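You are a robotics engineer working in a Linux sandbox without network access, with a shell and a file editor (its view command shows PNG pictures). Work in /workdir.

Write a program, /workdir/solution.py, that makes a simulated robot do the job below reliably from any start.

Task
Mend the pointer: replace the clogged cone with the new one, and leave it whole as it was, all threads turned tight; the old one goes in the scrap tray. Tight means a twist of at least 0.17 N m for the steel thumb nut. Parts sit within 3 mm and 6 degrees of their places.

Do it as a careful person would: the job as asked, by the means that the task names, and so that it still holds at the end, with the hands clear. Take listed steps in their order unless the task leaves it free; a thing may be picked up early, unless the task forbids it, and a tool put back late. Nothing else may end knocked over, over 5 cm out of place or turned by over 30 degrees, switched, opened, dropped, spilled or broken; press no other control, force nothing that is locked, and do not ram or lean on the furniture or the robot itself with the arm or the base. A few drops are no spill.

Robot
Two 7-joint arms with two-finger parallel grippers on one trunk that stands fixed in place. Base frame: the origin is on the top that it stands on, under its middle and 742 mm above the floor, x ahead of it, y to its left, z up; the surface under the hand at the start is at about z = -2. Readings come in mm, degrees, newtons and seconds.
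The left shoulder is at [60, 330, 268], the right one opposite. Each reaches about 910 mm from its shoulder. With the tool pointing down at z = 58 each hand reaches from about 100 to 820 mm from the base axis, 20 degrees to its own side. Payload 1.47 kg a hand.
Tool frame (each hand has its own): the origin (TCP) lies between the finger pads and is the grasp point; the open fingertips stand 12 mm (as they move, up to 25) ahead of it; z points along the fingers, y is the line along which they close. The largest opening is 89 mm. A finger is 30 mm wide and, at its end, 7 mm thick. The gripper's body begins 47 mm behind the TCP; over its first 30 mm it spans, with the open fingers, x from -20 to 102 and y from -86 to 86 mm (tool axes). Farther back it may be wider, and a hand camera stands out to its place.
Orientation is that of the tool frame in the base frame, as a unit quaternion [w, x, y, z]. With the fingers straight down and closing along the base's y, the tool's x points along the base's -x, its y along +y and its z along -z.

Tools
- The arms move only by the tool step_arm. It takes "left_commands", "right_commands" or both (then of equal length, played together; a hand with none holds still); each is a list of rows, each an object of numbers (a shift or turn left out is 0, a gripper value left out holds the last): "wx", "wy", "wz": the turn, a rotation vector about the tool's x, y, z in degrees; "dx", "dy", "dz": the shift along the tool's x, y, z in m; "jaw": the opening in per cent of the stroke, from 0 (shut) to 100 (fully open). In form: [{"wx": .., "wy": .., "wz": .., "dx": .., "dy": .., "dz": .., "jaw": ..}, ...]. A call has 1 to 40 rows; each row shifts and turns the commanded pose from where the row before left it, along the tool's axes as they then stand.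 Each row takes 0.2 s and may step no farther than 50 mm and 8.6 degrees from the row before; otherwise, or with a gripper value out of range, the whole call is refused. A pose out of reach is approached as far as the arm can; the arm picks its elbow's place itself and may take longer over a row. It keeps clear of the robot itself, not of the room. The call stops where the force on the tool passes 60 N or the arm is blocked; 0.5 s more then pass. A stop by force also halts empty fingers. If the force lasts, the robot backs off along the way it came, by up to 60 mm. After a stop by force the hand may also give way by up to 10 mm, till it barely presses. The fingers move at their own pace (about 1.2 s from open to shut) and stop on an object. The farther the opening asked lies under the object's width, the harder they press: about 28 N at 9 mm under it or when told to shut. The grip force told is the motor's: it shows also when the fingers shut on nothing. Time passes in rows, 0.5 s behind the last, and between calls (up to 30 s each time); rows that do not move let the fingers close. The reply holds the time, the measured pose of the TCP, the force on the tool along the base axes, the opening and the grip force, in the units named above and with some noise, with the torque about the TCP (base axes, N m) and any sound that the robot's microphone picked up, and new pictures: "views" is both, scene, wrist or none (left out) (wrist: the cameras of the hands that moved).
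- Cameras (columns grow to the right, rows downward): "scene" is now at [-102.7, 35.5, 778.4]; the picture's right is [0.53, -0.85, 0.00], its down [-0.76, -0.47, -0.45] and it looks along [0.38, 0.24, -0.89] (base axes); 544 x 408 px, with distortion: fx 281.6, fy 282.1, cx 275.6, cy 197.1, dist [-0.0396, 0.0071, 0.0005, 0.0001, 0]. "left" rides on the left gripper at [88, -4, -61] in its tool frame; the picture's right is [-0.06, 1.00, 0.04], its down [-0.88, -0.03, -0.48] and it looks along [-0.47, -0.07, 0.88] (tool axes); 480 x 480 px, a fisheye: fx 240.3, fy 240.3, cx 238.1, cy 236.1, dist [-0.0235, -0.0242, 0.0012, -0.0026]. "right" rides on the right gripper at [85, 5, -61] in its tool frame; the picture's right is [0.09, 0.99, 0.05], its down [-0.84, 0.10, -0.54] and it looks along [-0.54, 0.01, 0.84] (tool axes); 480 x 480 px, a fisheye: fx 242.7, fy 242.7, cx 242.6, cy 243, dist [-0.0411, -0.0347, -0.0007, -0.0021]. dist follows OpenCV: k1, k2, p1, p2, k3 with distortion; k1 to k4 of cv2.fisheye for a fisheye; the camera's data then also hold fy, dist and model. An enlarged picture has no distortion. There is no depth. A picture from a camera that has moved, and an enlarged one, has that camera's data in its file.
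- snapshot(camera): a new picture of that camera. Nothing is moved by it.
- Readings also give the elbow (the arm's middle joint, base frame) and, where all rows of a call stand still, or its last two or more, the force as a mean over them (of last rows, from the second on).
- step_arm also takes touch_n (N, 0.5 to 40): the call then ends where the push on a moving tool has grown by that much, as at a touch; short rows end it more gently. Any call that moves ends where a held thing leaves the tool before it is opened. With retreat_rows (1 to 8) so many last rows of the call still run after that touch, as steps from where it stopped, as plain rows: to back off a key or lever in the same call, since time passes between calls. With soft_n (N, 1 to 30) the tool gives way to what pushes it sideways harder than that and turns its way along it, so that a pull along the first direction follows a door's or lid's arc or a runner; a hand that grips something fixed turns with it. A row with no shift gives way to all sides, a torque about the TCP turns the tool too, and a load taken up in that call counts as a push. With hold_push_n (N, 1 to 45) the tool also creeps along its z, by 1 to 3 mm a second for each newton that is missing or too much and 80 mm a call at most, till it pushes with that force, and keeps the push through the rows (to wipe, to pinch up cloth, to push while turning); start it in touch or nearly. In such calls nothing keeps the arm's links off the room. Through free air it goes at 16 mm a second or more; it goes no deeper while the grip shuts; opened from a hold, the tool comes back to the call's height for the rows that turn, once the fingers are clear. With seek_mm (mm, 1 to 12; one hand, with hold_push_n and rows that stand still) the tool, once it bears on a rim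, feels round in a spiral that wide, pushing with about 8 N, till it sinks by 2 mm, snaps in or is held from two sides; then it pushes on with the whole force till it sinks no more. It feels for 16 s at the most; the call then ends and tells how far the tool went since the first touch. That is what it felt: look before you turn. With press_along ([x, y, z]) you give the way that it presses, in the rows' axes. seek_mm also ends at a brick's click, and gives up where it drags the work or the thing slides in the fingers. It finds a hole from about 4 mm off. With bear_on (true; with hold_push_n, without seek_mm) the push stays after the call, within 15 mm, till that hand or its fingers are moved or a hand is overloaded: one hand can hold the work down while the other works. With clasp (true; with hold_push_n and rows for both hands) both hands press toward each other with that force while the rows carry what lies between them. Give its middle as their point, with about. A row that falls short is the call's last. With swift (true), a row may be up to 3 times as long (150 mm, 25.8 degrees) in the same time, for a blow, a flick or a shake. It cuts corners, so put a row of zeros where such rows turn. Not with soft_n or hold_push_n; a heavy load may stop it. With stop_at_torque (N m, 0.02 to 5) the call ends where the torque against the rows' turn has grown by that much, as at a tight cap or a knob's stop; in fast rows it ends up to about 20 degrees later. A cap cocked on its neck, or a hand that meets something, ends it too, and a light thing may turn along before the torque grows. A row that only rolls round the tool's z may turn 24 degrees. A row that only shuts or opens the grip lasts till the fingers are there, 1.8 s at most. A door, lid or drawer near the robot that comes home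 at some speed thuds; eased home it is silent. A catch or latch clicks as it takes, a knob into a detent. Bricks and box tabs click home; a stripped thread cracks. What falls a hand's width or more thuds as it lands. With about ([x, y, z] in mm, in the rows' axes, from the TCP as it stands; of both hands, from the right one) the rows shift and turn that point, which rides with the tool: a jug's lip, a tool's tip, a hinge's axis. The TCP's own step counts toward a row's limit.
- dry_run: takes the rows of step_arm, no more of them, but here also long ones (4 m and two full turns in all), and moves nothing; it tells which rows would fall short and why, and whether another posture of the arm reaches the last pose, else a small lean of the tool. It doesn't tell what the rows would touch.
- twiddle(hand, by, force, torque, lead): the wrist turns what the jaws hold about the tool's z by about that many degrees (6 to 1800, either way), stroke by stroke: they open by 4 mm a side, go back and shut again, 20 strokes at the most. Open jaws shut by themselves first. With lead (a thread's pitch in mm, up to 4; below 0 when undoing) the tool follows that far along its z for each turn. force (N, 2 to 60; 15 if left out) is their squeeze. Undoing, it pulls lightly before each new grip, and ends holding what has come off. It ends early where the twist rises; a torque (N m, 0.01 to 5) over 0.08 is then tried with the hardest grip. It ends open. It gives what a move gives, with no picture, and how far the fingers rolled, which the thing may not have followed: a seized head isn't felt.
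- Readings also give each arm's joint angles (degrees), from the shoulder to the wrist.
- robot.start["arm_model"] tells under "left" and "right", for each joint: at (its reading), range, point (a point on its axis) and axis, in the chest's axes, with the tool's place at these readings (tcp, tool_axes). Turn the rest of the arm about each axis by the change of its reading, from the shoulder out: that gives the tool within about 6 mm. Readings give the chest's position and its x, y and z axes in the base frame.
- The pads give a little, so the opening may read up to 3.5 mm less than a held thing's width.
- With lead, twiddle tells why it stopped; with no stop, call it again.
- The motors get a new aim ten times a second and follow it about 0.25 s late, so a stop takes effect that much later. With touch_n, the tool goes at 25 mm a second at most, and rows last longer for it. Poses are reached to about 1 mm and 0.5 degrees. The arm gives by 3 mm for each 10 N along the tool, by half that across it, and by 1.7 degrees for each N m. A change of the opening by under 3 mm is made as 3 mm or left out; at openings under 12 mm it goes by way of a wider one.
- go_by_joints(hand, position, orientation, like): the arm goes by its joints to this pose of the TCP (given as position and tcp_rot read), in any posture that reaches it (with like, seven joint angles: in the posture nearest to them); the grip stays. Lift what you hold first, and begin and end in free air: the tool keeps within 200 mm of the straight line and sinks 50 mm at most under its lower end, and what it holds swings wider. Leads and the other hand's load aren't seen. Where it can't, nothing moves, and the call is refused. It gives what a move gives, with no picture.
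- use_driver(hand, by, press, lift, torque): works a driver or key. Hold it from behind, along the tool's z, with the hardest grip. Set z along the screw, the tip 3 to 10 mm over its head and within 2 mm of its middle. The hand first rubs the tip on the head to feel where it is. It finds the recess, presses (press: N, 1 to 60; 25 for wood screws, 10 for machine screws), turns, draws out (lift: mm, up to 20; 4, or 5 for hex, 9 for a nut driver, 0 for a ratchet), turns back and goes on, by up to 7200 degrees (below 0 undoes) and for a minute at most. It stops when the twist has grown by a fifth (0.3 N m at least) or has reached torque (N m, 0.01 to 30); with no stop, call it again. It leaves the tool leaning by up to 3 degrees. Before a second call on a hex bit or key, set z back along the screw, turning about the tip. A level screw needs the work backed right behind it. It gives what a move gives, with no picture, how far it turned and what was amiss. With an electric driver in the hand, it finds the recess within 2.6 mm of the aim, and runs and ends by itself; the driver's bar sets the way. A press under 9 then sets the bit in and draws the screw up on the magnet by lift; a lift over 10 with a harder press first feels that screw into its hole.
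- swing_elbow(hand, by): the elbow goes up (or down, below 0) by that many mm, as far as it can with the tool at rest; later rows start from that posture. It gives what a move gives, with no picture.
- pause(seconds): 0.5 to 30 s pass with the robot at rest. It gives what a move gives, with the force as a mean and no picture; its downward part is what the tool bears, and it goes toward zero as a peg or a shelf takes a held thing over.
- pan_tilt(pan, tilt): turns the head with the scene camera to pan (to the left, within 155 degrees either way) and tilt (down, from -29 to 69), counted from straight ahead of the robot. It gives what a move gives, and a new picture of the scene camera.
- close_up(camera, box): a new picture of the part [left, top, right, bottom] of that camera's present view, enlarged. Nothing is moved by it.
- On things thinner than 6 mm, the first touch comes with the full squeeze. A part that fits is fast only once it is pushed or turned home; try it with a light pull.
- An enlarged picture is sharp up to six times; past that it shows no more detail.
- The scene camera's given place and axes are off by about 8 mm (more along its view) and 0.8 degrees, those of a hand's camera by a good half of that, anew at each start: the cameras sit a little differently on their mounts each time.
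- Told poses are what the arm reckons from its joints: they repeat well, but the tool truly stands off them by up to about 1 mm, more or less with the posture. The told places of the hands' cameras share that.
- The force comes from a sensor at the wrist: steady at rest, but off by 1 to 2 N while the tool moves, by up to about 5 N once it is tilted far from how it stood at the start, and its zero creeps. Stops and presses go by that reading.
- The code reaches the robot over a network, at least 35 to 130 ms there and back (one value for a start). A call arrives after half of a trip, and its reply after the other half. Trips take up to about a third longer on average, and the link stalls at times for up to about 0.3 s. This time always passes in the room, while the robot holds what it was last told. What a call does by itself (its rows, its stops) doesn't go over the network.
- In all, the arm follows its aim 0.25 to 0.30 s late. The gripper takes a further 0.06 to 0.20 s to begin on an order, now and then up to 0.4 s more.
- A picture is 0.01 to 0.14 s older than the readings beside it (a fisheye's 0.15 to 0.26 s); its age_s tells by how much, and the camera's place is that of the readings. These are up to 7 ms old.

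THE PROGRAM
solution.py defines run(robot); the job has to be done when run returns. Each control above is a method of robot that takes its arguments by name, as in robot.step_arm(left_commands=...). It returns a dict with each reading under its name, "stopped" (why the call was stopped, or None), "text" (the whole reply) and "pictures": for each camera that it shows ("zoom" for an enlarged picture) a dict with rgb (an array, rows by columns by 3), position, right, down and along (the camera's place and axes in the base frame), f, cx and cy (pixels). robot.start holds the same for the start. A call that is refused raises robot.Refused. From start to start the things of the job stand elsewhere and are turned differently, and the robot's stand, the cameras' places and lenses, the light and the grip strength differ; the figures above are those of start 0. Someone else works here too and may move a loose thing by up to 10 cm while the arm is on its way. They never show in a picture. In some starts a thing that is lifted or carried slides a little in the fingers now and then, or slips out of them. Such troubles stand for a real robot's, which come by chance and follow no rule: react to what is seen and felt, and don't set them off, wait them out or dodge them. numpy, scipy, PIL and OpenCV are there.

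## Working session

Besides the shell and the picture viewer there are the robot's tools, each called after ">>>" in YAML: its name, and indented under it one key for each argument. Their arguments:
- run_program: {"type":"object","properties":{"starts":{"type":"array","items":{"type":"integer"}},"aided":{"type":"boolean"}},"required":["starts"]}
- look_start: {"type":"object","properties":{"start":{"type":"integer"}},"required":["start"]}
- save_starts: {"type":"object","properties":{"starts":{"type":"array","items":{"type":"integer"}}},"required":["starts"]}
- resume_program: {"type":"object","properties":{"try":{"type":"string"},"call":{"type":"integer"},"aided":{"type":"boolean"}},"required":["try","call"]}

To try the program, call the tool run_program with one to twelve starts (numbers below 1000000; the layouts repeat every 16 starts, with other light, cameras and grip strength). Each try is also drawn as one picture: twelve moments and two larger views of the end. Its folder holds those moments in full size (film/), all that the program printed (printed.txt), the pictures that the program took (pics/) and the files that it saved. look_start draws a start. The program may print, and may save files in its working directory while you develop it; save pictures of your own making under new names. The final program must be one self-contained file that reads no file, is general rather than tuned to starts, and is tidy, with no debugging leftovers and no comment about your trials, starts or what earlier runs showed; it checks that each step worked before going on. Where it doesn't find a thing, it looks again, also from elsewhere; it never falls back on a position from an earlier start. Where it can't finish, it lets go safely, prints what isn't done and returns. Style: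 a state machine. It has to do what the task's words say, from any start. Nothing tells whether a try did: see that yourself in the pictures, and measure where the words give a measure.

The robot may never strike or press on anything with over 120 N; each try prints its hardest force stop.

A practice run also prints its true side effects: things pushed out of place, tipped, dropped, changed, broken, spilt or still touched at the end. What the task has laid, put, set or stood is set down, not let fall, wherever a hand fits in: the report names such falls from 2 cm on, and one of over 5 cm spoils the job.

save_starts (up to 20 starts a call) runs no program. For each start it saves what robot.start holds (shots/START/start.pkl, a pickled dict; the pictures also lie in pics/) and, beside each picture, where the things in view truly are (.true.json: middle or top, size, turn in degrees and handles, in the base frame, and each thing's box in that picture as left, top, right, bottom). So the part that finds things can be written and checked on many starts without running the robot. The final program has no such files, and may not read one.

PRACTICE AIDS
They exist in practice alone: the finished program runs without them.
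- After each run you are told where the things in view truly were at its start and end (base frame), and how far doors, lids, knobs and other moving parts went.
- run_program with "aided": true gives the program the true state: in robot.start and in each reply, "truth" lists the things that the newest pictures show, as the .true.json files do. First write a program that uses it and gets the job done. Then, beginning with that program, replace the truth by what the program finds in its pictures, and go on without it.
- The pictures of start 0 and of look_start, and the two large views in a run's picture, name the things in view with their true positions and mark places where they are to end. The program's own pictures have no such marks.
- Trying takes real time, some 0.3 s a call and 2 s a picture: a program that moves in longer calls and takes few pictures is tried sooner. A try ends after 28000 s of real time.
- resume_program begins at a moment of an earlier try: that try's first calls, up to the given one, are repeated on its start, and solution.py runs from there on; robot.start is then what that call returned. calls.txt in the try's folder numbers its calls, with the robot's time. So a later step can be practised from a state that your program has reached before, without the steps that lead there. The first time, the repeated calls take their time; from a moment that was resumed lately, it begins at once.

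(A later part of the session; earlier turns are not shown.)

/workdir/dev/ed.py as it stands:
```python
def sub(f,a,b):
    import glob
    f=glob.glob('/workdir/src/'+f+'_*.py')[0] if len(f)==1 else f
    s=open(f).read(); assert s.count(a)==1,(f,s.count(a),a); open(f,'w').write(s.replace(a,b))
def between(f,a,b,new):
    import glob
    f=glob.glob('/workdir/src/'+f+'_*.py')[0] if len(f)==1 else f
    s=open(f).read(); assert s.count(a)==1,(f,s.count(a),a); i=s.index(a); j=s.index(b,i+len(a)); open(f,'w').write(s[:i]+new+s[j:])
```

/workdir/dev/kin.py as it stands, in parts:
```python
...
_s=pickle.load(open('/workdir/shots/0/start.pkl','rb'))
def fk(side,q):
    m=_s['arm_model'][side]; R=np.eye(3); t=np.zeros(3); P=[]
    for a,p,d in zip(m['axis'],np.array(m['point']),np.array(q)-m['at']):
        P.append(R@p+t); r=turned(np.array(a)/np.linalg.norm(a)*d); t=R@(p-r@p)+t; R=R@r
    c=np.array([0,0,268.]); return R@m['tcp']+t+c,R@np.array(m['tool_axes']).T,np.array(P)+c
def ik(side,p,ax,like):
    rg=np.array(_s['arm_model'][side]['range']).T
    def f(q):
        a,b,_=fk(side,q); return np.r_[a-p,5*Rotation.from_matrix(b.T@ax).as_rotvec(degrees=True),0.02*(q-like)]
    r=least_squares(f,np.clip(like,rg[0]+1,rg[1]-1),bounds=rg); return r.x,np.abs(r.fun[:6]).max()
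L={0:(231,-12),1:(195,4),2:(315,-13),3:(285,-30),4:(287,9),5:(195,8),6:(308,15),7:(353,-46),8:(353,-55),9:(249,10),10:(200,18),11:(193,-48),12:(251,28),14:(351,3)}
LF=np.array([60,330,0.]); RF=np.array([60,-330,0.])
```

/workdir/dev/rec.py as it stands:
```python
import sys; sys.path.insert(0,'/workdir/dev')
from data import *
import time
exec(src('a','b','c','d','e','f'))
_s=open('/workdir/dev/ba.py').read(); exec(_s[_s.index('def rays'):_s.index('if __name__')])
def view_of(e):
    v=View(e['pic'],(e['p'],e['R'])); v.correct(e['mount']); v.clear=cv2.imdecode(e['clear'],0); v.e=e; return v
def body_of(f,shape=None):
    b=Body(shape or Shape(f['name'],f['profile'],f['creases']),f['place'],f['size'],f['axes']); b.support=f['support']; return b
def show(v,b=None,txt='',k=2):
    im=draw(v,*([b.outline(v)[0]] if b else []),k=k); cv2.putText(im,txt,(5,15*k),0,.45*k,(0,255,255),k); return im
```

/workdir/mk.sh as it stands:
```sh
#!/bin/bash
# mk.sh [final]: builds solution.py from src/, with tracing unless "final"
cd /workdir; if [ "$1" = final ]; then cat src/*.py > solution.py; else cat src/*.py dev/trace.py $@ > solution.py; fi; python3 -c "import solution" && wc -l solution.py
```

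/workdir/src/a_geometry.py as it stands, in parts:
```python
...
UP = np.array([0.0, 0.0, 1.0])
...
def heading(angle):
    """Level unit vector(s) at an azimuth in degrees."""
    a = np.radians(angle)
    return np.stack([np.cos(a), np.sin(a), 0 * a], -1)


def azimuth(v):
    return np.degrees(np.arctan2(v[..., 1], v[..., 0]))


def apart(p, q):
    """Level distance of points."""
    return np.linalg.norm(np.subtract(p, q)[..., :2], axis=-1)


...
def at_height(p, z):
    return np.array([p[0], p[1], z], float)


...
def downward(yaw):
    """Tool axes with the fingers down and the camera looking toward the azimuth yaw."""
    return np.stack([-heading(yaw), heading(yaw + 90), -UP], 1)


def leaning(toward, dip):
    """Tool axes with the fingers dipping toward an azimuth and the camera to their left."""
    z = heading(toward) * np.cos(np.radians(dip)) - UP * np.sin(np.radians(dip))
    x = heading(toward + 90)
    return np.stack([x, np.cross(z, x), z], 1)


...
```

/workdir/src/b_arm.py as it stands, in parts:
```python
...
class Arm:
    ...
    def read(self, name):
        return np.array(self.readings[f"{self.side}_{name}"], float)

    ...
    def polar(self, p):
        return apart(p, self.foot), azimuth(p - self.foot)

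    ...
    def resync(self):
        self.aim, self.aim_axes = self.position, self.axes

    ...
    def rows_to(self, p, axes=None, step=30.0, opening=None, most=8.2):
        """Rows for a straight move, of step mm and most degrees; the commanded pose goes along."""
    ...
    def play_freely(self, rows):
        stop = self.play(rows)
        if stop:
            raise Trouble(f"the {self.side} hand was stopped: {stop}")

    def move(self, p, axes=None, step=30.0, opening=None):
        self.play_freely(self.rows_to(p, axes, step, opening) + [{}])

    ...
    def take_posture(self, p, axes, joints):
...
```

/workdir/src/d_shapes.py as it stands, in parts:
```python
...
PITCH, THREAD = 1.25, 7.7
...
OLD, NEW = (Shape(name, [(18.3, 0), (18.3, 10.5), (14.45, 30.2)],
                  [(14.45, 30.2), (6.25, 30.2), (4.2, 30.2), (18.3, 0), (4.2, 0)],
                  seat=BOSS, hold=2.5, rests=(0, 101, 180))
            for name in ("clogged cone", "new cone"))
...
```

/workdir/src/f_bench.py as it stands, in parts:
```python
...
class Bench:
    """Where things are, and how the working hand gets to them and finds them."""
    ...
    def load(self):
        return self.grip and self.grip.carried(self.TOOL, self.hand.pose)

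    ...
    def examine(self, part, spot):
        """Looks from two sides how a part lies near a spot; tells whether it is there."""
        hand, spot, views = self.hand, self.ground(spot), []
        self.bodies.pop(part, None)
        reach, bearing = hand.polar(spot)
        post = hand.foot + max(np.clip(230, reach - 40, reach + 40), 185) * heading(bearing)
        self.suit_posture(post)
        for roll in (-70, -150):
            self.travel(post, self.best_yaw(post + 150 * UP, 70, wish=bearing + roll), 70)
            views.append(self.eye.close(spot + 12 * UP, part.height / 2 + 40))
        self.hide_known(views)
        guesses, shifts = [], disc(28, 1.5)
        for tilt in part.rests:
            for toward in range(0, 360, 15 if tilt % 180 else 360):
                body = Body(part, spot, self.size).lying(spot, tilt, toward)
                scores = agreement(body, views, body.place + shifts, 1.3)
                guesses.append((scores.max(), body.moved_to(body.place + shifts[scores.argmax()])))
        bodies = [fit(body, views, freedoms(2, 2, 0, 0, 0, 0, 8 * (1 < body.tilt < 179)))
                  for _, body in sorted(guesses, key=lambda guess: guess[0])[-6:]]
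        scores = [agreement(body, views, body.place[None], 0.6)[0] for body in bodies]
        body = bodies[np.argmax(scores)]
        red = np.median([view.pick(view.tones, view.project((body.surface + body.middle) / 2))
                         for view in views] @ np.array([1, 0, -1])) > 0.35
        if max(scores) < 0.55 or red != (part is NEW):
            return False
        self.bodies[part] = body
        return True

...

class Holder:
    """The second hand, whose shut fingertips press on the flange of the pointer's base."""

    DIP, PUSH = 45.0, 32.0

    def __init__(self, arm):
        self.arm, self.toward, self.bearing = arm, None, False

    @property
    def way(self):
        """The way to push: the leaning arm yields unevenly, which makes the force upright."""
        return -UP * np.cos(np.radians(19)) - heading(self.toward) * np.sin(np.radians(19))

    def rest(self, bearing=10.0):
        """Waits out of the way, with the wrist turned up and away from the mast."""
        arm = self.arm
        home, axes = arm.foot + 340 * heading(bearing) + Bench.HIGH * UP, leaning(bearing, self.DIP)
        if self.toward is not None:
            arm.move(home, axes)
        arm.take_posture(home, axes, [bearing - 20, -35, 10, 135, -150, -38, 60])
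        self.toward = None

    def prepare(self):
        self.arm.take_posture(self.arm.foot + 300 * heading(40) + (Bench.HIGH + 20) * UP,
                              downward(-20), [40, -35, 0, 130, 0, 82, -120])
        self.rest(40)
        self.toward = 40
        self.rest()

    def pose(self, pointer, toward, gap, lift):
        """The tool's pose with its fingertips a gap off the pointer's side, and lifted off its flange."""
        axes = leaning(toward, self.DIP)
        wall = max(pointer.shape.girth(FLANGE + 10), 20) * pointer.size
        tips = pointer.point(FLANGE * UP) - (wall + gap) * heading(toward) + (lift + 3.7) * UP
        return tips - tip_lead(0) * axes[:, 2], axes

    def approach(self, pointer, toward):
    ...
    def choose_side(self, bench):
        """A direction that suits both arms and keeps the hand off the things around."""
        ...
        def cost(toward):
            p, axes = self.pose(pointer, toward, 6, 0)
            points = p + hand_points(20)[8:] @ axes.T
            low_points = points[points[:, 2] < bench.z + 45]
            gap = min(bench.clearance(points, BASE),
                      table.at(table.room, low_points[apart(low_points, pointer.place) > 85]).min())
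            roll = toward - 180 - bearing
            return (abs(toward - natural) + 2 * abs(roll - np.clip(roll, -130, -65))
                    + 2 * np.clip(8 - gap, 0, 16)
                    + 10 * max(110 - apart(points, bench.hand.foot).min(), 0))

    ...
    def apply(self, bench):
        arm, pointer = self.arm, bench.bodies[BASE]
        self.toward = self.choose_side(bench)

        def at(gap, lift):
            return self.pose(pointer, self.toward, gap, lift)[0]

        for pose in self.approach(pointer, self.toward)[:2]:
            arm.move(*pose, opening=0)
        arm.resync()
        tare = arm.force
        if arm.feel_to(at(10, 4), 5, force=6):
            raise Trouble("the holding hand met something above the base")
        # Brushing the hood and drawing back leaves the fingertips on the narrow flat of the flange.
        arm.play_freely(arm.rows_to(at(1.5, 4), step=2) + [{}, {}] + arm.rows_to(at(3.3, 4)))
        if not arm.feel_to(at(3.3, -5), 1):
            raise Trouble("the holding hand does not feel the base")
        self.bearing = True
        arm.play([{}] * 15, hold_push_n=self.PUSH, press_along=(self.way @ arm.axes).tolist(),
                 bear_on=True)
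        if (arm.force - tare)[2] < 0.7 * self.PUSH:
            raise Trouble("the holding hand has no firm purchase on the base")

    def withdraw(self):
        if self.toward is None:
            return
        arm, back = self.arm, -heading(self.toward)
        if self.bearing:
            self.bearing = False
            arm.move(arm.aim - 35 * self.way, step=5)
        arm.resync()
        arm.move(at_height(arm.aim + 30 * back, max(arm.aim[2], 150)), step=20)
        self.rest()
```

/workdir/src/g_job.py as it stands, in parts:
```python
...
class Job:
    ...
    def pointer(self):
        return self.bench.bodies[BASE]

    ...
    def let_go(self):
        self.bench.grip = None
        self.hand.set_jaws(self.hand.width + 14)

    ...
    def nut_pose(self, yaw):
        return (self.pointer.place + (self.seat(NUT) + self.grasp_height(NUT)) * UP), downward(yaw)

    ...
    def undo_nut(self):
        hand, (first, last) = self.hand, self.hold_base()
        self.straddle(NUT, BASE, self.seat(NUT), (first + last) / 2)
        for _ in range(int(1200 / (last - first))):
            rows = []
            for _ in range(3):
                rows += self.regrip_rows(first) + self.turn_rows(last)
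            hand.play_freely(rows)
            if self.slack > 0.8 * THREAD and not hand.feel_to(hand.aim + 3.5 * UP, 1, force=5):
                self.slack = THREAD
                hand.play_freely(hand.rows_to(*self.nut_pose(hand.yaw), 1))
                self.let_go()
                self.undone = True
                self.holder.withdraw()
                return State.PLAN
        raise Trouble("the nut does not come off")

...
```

```bash
cd /workdir && cat > /tmp/v.py <<'E'
exec(open('dev/rec.py').read())
ims=[]
for r in ('039_start9','039_start1'):
    D=load('runs/'+r)
    E=[e for e in D if 'examine' in e['tag']][:4]
    for e in E:
        v=view_of(e); im=show(v,None,str(e['n']),k=1); im[v.clear==0]//=2; ims.append(cv2.resize(im,(400,400)))
cv2.imwrite('/tmp/m.png',np.vstack([np.hstack(ims[:4]),np.hstack(ims[4:])]))
E
python3 /tmp/v.py; awk '/INJECT/{f=1} f' runs/039_start9/log.txt | head -16 | cut -c1-150; grep -n "TRUE steel" runs/039_start9/log.txt | head;  grep -B1 "TRUE steel" runs/039_start9/log.txt | cut -c1-100|tail -6
```

```text
INJECT drop nut
115 t253 l park/travel/set_jaws [289.5 399.5 119.6] y-89.0 F [ 0.6 -0.1  0.1] T0.01 w32.0 J [-13 -40  -4 169  -3  50  76 298] 
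      TRUE steel thumb nut [6.0, 645.0, 6.0] 161.0 90 [-8.0, 19.0]
116 t254 l park/travel [289.5 399.5 119.6] y-89.0 F [0.6 0.  0.1] T0.00 w32.0 J [-13 -40  -4 169  -3  50  76 298] 
      TRUE steel thumb nut [-131.0, 780.0, 5.0] 95.0 93 [-12.0, 23.0]
117 t256 l park/travel/set_jaws [289.6 399.5 119.6] y-89.0 F [0.6 0.  0. ] T0.00 w10.8 J [-13 -40  -4 169  -3  50  76 298] 
!! TROUBLE dropped
== recover 117
118 t257 l recover [289.5 399.5 119.5] y-89.0 F [0.6 0.  0. ] T0.00 w10.8 J [-13 -40  -4 169  -3  50  76 298] 
119 t258 l recover/set_jaws [289.5 399.5 119.6] y-89.0 F [ 0.7 -0.1  0. ] T0.00 w32.9 J [-13 -40  -4 169  -3  50  76 298] 
120 t260 l recover/move [289.4 399.8 150. ] y-89.0 F [0.5 0.  0. ] T0.00 w32.9 J [-13 -44  -3 166  -2  57  76 294] 
121 t261 l recover/move [289.3 399.8 149.8] y-89.0 F [0.5 0.  0. ] T-0.01 w32.9 J [-13 -44  -3 166  -2  57  76 294] 
== plan 121
== find 121
122 t263 l find/travel/sweep [303.8 378.7 149.5] y-88.9 F [0. 0. 0.] T0.00 w88.3 J [-10 -41   0 165   0  56  80 302] 
125 t266 l find/locate/retrace/examine/suit_posture/change_posture/rise/move [304.2 379.6 330.8] y-89.0 F [ 0.  -0.2 -0.2] T0.00 w88.3 J [-10 -45   0 
85:      TRUE steel thumb nut [305.0, 378.0, 73.0] -72.0 0 [66.0, 81.0]
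120:      TRUE steel thumb nut [305.0, 378.0, 74.0] -167.0 0 [67.0, 82.0]
123:      TRUE steel thumb nut [305.0, 378.0, 75.0] 101.0 0 [67.0, 82.0]
126:      TRUE steel thumb nut [305.0, 378.0, 76.0] 14.0 0 [68.0, 83.0]
129:      TRUE steel thumb nut [305.0, 378.0, 77.0] -79.0 0 [69.0, 84.0]
132:      TRUE steel thumb nut [305.0, 378.0, 78.0] -168.0 0 [70.0, 85.0]
135:      TRUE steel thumb nut [305.0, 378.0, 78.0] 101.0 0 [71.0, 86.0]
138:      TRUE steel thumb nut [305.0, 378.0, 79.0] 13.0 0 [72.0, 87.0]
143:      TRUE steel thumb nut [305.0, 379.0, 80.0] -72.0 0 [72.0, 88.0]
146:      TRUE steel thumb nut [305.0, 379.0, 83.0] -73.0 0 [75.0, 90.0]
      TRUE steel thumb nut [290.0, 399.0, 95.0] -71.0 1 [87.0, 103.0]
--
115 t253 l park/travel/set_jaws [289.5 399.5 119.6] y-89.0 F [ 0.6 -0.1  0.1] T0.01 w32.0 J [-13 -40
      TRUE steel thumb nut [6.0, 645.0, 6.0] 161.0 90 [-8.0, 19.0]
116 t254 l park/travel [289.5 399.5 119.6] y-89.0 F [0.6 0.  0.1] T0.00 w32.0 J [-13 -40  -4 169  -3
      TRUE steel thumb nut [-131.0, 780.0, 5.0] 95.0 93 [-12.0, 23.0]
```

View /tmp/m.png

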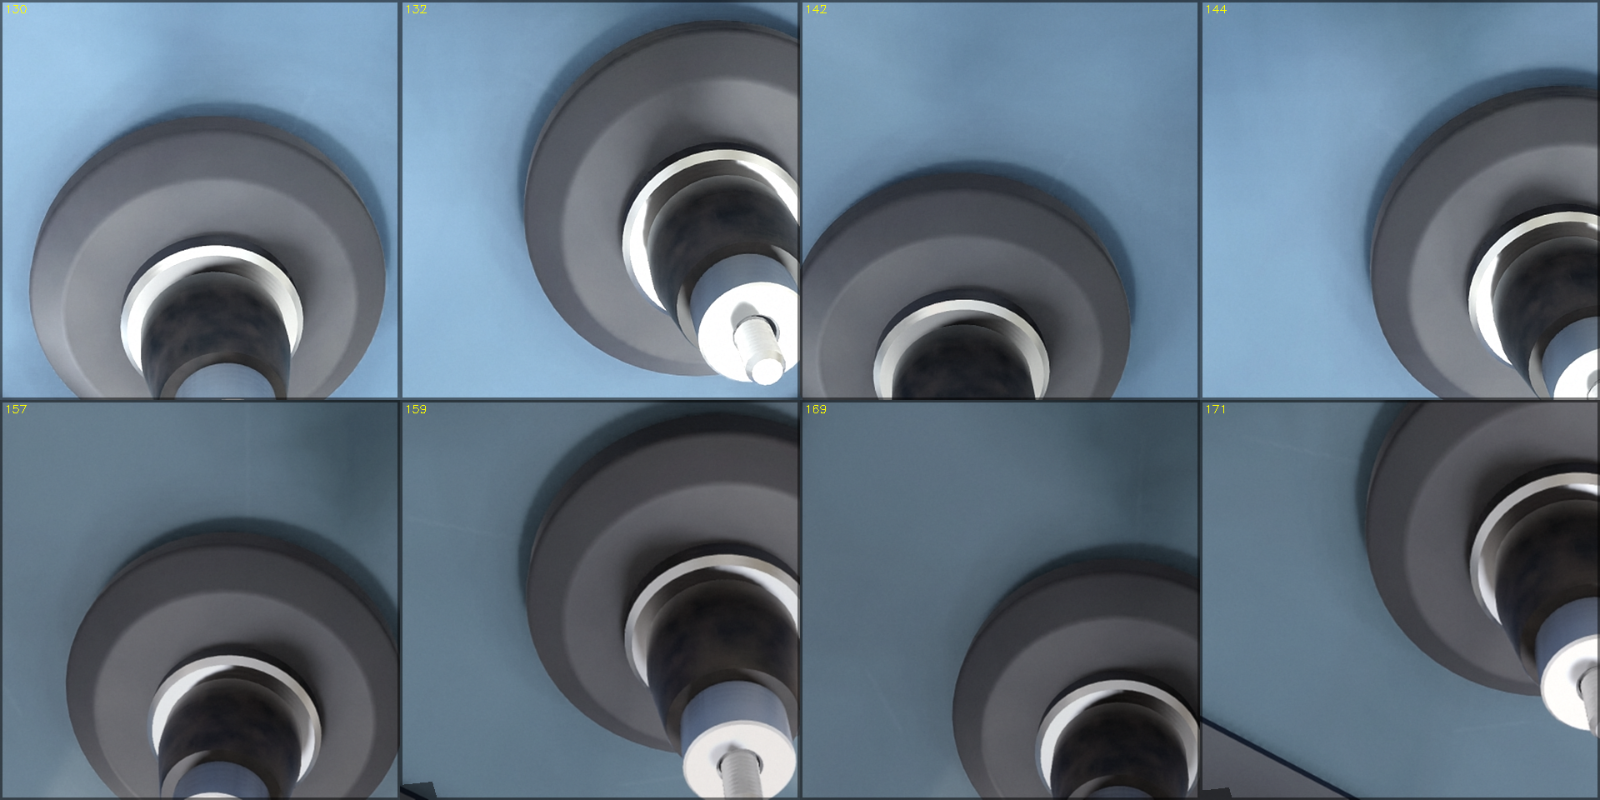

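```bash
cd /workdir && J=1 dev/l 039_start4 "== pull_hood" 22 230; grep -n "dry_run" runs/039_start4/calls.txt | head -5 | cut -c1-400; grep -l "pull_hood" runs/*_start4/log.txt runs/*_start6/log.txt
```

```text
== pull_hood 33
34 t50 l rise/move [343.5 375. 150.1] y-88.6 F [-0.1 0.2 -0.2] T-0.02 w22.0 J [ -5 -31 -3 159 -2 52 84 322] 
35 t52 l travel/sweep [343.6 374.9 149.9] y-91.0 F [-0.2 0. -0.2] T-0.02 w69.6 J [ -5 -31 -4 159 -2 52 82 323] 
 36 fit look_at pointer [344.31 374.71 -5.32] d [ 0.49 -0.19 0. ] size 0.966 tilt 0.0 sup 0.94 agree 0.89
38 t57 r apply/move [316.9 306.1 155.2] y-22.2 F [ 0. -0.1 0.6] T0.01 w0.0 J [ -95 -40 147 85 -117 -23 37 -111] 
39 t59 r apply/move [321. 316. 70.5] y-22.4 F [ 0.4 -0.2 0.3] T0.06 w0.0 J [-114 -45 174 83 -131 -9 40 -108] 
40 t60 r apply/feel_to [325. 321.5 53.5] y-22.4 F [ 0. -0.3 0. ] T0.03 w0.0 J [-114 -49 176 79 -138 -8 47 -99] right hand out of reach, approached as far as the arm can: row 5 (row 5: joint 3 at its end (1 is at the shoulder); sho
!! TROUBLE the right hand cannot reach its aim
== recover 40
41 t61 l recover [343.6 374.9 149.9] y-91.0 F [-0.1 0. -0.3] T-0.02 w69.6 J [ -5 -31 -4 159 -2 52 82 323] 
42 t62 l recover/set_jaws [343.6 374.9 149.9] y-91.0 F [ 0. 0. -0.2] T-0.02 w75.6 J [ -5 -31 -4 159 -2 52 82 323] 
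43 t64 l recover/move [343.4 374.9 179.2] y-91.0 F [-0.1 -0.1 -0.3] T-0.01 w75.6 J [ -5 -34 -3 155 -2 58 82 322] 
44 t65 l recover/move [343.4 374.9 179.1] y-91.0 F [-0.1 0. -0.2] T-0.01 w75.6 J [ -5 -34 -3 155 -2 58 82 322] 
45 t67 r withdraw/move [313.1 293.2 149.9] y-22.4 F [ 0.1 -0.5 0.5] T0.05 w0.0 J [-104 -35 162 86 -135 -17 49 -129] 
46 t72 r rest/move [ 390.5 -271.8 334.6] y-79.9 F [ 0.1 -0.2 0.7] T0.03 w0.0 J [ -11 -38 7 136 -156 -39 63 -293] 
47 t73 r rest/take_posture [ 394.7 -270.6 335.3] y-80.1 F [ 0.1 -0.3 0.3] T0.05 w0.0 J [ -16 -38 10 136 -152 -40 59 -282] 
== plan 47
== pull_hood 47
48 t74 l travel/sweep [344. 374.8 149.9] y-91.0 F [-0.1 0.2 0. ] T0.00 w69.6 J [ -5 -31 -3 159 -2 52 82 323] 
 49 fit look_at pointer [344.26 374.66 -5.32] d [-0.06 -0.05 0. ] size 0.966 tilt 0.0 sup 0.95 agree 0.90
51 t79 r apply/move [316.3 306.8 155.4] y-21.7 F [-0.1 0.6 0.1] T-0.01 w0.0 J [ -94 -40 145 85 -114 -24 35 -110] 
52 t80 r apply/move [320.9 316.7 71. ] y-22.2 F [ 0.1 -0.7 0. ] T0.06 w0.0 J [-115 -45 175 83 -131 -8 39 -109] 
37:37 51.9 s dry_run
50:50 74.0 s dry_run
63:63 95.8 s dry_run
76:76 117.5 s dry_run
89:89 139.1 s dry_run
runs/039_start4/log.txt
```

```bash
cd /workdir && for r in runs/03[2-8]_start*; do echo -n "$r "; grep -m1 HOLD $r/log.txt | sed -E 's/ +/ /g'; echo; done | grep HOLD | sort -u -t_ -k2,2 | cut -c6-140; cat dev/kin.py | head -50; python3 - <<'E'
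import pickle
s=pickle.load(open('/workdir/shots/0/start.pkl','rb')); print(s['arm_model']['right']['range'])
E
```

```text
038_start1  HOLD [251.1 297.2 39. ] F [-2.4 -3.8 34.2] Jr [ 58 47 0 105 -63 -29 -56]
037_start1  HOLD [251.8 293.7 39.1] F [-4.1 -5.1 36. ] Jr [ 28 54 50 116 23 -18 -160]
038_start11  HOLD [158.8 148.2 37.3] F [ 2.7 -6.4 35. ] Jr [ -48 -27 131 132 -134 12 85]
038_start12  HOLD [275.9 402.5 34.3] F [-0.8 -5.8 35.7] Jr [-104 -69 154 57 -93 -29 11]
038_start21  HOLD [260.9 312. 33. ] F [-4.4 -3.4 34.5] Jr [ 50 58 7 81 -103 -30 -27]
037_start3  HOLD [265.2 158. 34.2] F [ 0.3 -8. 34.2] Jr [ 40 27 34 130 -115 42 47]
038_start3  HOLD [285.8 141.2 34.2] F [-2.4 -6. 36.1] Jr [ 44 23 18 129 -171 18 74]
037_start5  HOLD [255.7 308.4 33.8] F [-2.7 -2.9 35.3] Jr [ 31 56 48 111 25 -17 -161]
037_start7  HOLD [278.3 31.4 35.2] F [-1.5 -2.3 35. ] Jr [ 90 34 -33 162 -11 -62 -68]
032_start8  HOLD [222.1 8.6 31.7] F [ 1.2 -7.6 33.5] Jr [ 112 5 -38 157 -128 30 73]
import pickle,numpy as np,sys
exec(open('/workdir/src/a_geometry.py').read())
from scipy.optimize import least_squares
np.set_printoptions(precision=0,suppress=True,linewidth=200)
_s=pickle.load(open('/workdir/shots/0/start.pkl','rb'))
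def fk(side,q):
    m=_s['arm_model'][side]; R=np.eye(3); t=np.zeros(3); P=[]
    for a,p,d in zip(m['axis'],np.array(m['point']),np.array(q)-m['at']):
        P.append(R@p+t); r=turned(np.array(a)/np.linalg.norm(a)*d); t=R@(p-r@p)+t; R=R@r
    c=np.array([0,0,268.]); return R@m['tcp']+t+c,R@np.array(m['tool_axes']).T,np.array(P)+c
def ik(side,p,ax,like):
    rg=np.array(_s['arm_model'][side]['range']).T
    def f(q):
        a,b,_=fk(side,q); return np.r_[a-p,5*Rotation.from_matrix(b.T@ax).as_rotvec(degrees=True),0.02*(q-like)]
    r=least_squares(f,np.clip(like,rg[0]+1,rg[1]-1),bounds=rg); return r.x,np.abs(r.fun[:6]).max()
L={0:(231,-12),1:(195,4),2:(315,-13),3:(285,-30),4:(287,9),5:(195,8),6:(308,15),7:(353,-46),8:(353,-55),9:(249,10),10:(200,18),11:(193,-48),12:(251,28),14:(351,3)}
LF=np.array([60,330,0.]); RF=np.array([60,-330,0.])
[[-175.0, 175.0], [-116.0, 118.0], [-175.0, 175.0], [-3.0, 181.0], [-175.0, 175.0], [-95.0, 178.0], [-175.0, 175.0]]grep: runs/035_start1/log.txt: No such file or directory
```

```bash
cd /workdir && cat > /tmp/k.py <<'E'
exec(open('dev/kin.py').read())
for k,(r,b) in L.items():
    P=LF+r*heading(b); reach,nat=apart(P,RF),azimuth(P-RF)
    st=RF+(reach-130)*heading(nat)+210*UP
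    q,e=ik('right',st,leaning(nat,45),np.array([nat,30,0,110,-120,-20,20]))
    fin=RF+(reach-48)*heading(nat)+40*UP
    q2,e2=ik('right',fin,leaning(nat,45),q)
    print(k,int(reach),int(nat),q,round(e,1),q2,round(e2,1),fk('right',q2)[2][[3,5]].ravel())
m=_s['arm_model']['right']
print(fk('right',np.zeros(7)))
E
python3 /tmp/k.py
```

```text
0 652 69 [  97.    4.  -34.  121. -149.  -13.   56.] 0.1 [  63.   34.    6.  107. -172.    6.   78.] 0.0 [ 148. -144.  483.  242.  117.  267.]
1 701 73 [  95.   13.  -31.  112. -134.  -16.   43.] 0.0 [  63.   42.    8.   95. -153.    1.   56.] 0.0 [ 160. -119.  453.  246.  161.  259.]
2 664 62 [  87.    6.  -33.  120. -141.  -13.   49.] 0.1 [  52.   36.    8.  104. -165.    5.   69.] 0.0 [ 184. -156.  476.  311.   94.  265.]
3 573 64 [  52.  -13.   -1.  142. -125.  -11.   26.] 0.0 [  33.   25.   28.  127. -163.   15.   62.] 0.0 [ 185. -218.  514.  264.   14.  262.]
4 759 68 [  88.   25.  -33.   97. -131.  -22.   46.] 0.0 [  65.   52.   -3.   77. -136.   -8.   44.] 0.0 [175. -94. 408. 325. 183. 252.]
5 713 74 [  95.   15.  -31.  109. -133.  -17.   43.] 0.0 [  64.   44.    7.   92. -150.   -0.   53.] 0.0 [ 159. -111.  444.  249.  172.  257.]
6 797 68 [  87.   34.  -34.   84. -131.  -28.   50.] 0.0 [  74.   63.  -23.   60. -122.  -21.   45.] 0.0 [156. -62. 357. 338. 219. 253.]
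7 474 58 [  40.  -34.    0.  158. -132.  -18.   30.] 0.0 [  27.   10.   30.  148. -175.   21.   80.] 0.0 [ 134. -264.  549.  229.  -76.  267.]
8 422 61 [  38.  -47.    1.  165. -138.  -25.   35.] 0.0 [ -20.    6.   78.  158. -175.   24.   79.] 0.1 [ 118. -297.  558.  194. -115.  267.]
9 744 70 [  91.   22.  -32.  101. -132.  -21.   44.] 0.0 [  65.   49.    1.   82. -141.   -5.   46.] 0.0 [168. -99. 421. 294. 183. 254.]
10 746 75 [  95.   22.  -32.  100. -131.  -21.   45.] 0.0 [  69.   49.    1.   82. -140.   -5.   46.] 0.0 [149. -90. 420. 254. 201. 253.]
11 532 75 [  63.  -21.   -1.  149. -127.  -13.   27.] 0.0 [  47.   19.   26.  136. -170.   18.   72.] 0.0 [ 137. -213.  531.  170.   15.  266.]
12 808 74 [  92.   37.  -35.   80. -131.  -29.   52.] 0.0 [  82.   69.  -30.   50. -121.  -26.   52.] 0.0 [126. -46. 330. 277. 262. 257.]
14 763 62 [  82.   26.  -33.   95. -131.  -23.   46.] 0.0 [  60.   53.   -5.   76. -134.   -9.   43.] 0.0 [ 195. -103.  404.  374.  158.  251.]
(array([ -41., -330., 1150.]), array([[-1.,  0., -0.],
       [-0., -1., -0.],
       [-0., -0.,  1.]]), array([[  60., -330.,  268.],
       [  60., -330.,  268.],
       [  60., -330.,  561.],
       [ 112., -330.,  561.],
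       [  35., -330.,  904.],
       [  35., -330.,  904.],
       [ -41., -330., 1001.]]))
```

```bash
cd /workdir && cat > /tmp/e.py <<'E'
exec(open('dev/ed.py').read())
between('f','class Holder:','    def pose(self, pointer','''class Holder:
    """The second hand, whose shut fingertips press on the flange of the pointer's base."""

    DIP, PUSH = 45.0, 30.0

    def __init__(self, arm):
        self.arm, self.toward, self.stage, self.bearing = arm, None, None, False
        self.failed = []        # the sides from which it got no hold

    @property
    def way(self):
        """The way to push: the leaning arm yields unevenly, which makes the force upright."""
        return -UP * np.cos(np.radians(19)) - heading(self.toward) * np.sin(np.radians(19))

    def station(self, bearing, reach=340, z=Bench.HIGH):
        return self.arm.foot + reach * heading(bearing) + z * UP, leaning(bearing, self.DIP)

    def rest(self, bearing=10):
        """Waits out of the way, with the wrist turned up and away from the mast."""
        self.arm.take_posture(*self.station(bearing), [bearing - 20, -35, 10, 135, -150, -38, 60])

    def prepare(self):
        self.arm.take_posture(self.arm.foot + 300 * heading(40) + (Bench.HIGH + 20) * UP,
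                              downward(-20), [40, -35, 0, 130, 0, 82, -120])
        self.rest(40)
        self.arm.move(*self.station(10))
        self.rest()

''')
sub('f','''                    + 2 * np.clip(8 - gap, 0, 16)
''','''                    + 2 * np.clip(8 - gap, 0, 16) + 30 * sum(abs(toward - np.array(self.failed)) < 8)
''')
sub('f','''        self.toward = self.choose_side(bench)
''','''        reach, bearing = arm.polar(pointer.place)
        stage = self.station(bearing, reach - 130, 210)
        arm.take_posture(*stage, [bearing, 30, 0, 110, -130, -20, 40])
        self.stage, self.toward = stage, bearing
        self.toward = self.choose_side(bench)
        self.failed.append(self.toward)
''')
sub('f','''no firm purchase on the base")
''','''no firm purchase on the base")
        self.failed.pop()
''')
s=open('src/f_bench.py').read(); s=s[:s.index('    def withdraw(self):')]+'''    def withdraw(self):
        if self.stage is None:
            return
        arm, back = self.arm, -heading(self.toward)
        if self.bearing:
            self.bearing = False
            arm.move(arm.aim - 35 * self.way, step=5)
        arm.resync()
        arm.play_freely(arm.rows_to(at_height(arm.aim + 30 * back, max(arm.aim[2], 150)), step=20)
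                        + arm.rows_to(*self.stage))
        self.rest()
        self.stage = None
'''; open('src/f_bench.py','w').write(s)
sub('g','''                self.slack = THREAD
                hand.play_freely(hand.rows_to(*self.nut_pose(hand.yaw), 1))
                self.let_go()
                self.undone = True
                self.holder.withdraw()
''','''                self.slack, self.undone = THREAD, True
                self.holder.withdraw()
                hand.play_freely(hand.rows_to(*self.nut_pose(hand.yaw), 1))
                self.let_go()
''')
sub('f','''        if max(scores) < 0.55 or red != (part is NEW):''','''        if max(scores) < 0.55 or body.support < 0.5 or red != (part is NEW):''')
E
python3 /tmp/e.py && ./mk.sh
```

```text
1778 solution.py
```

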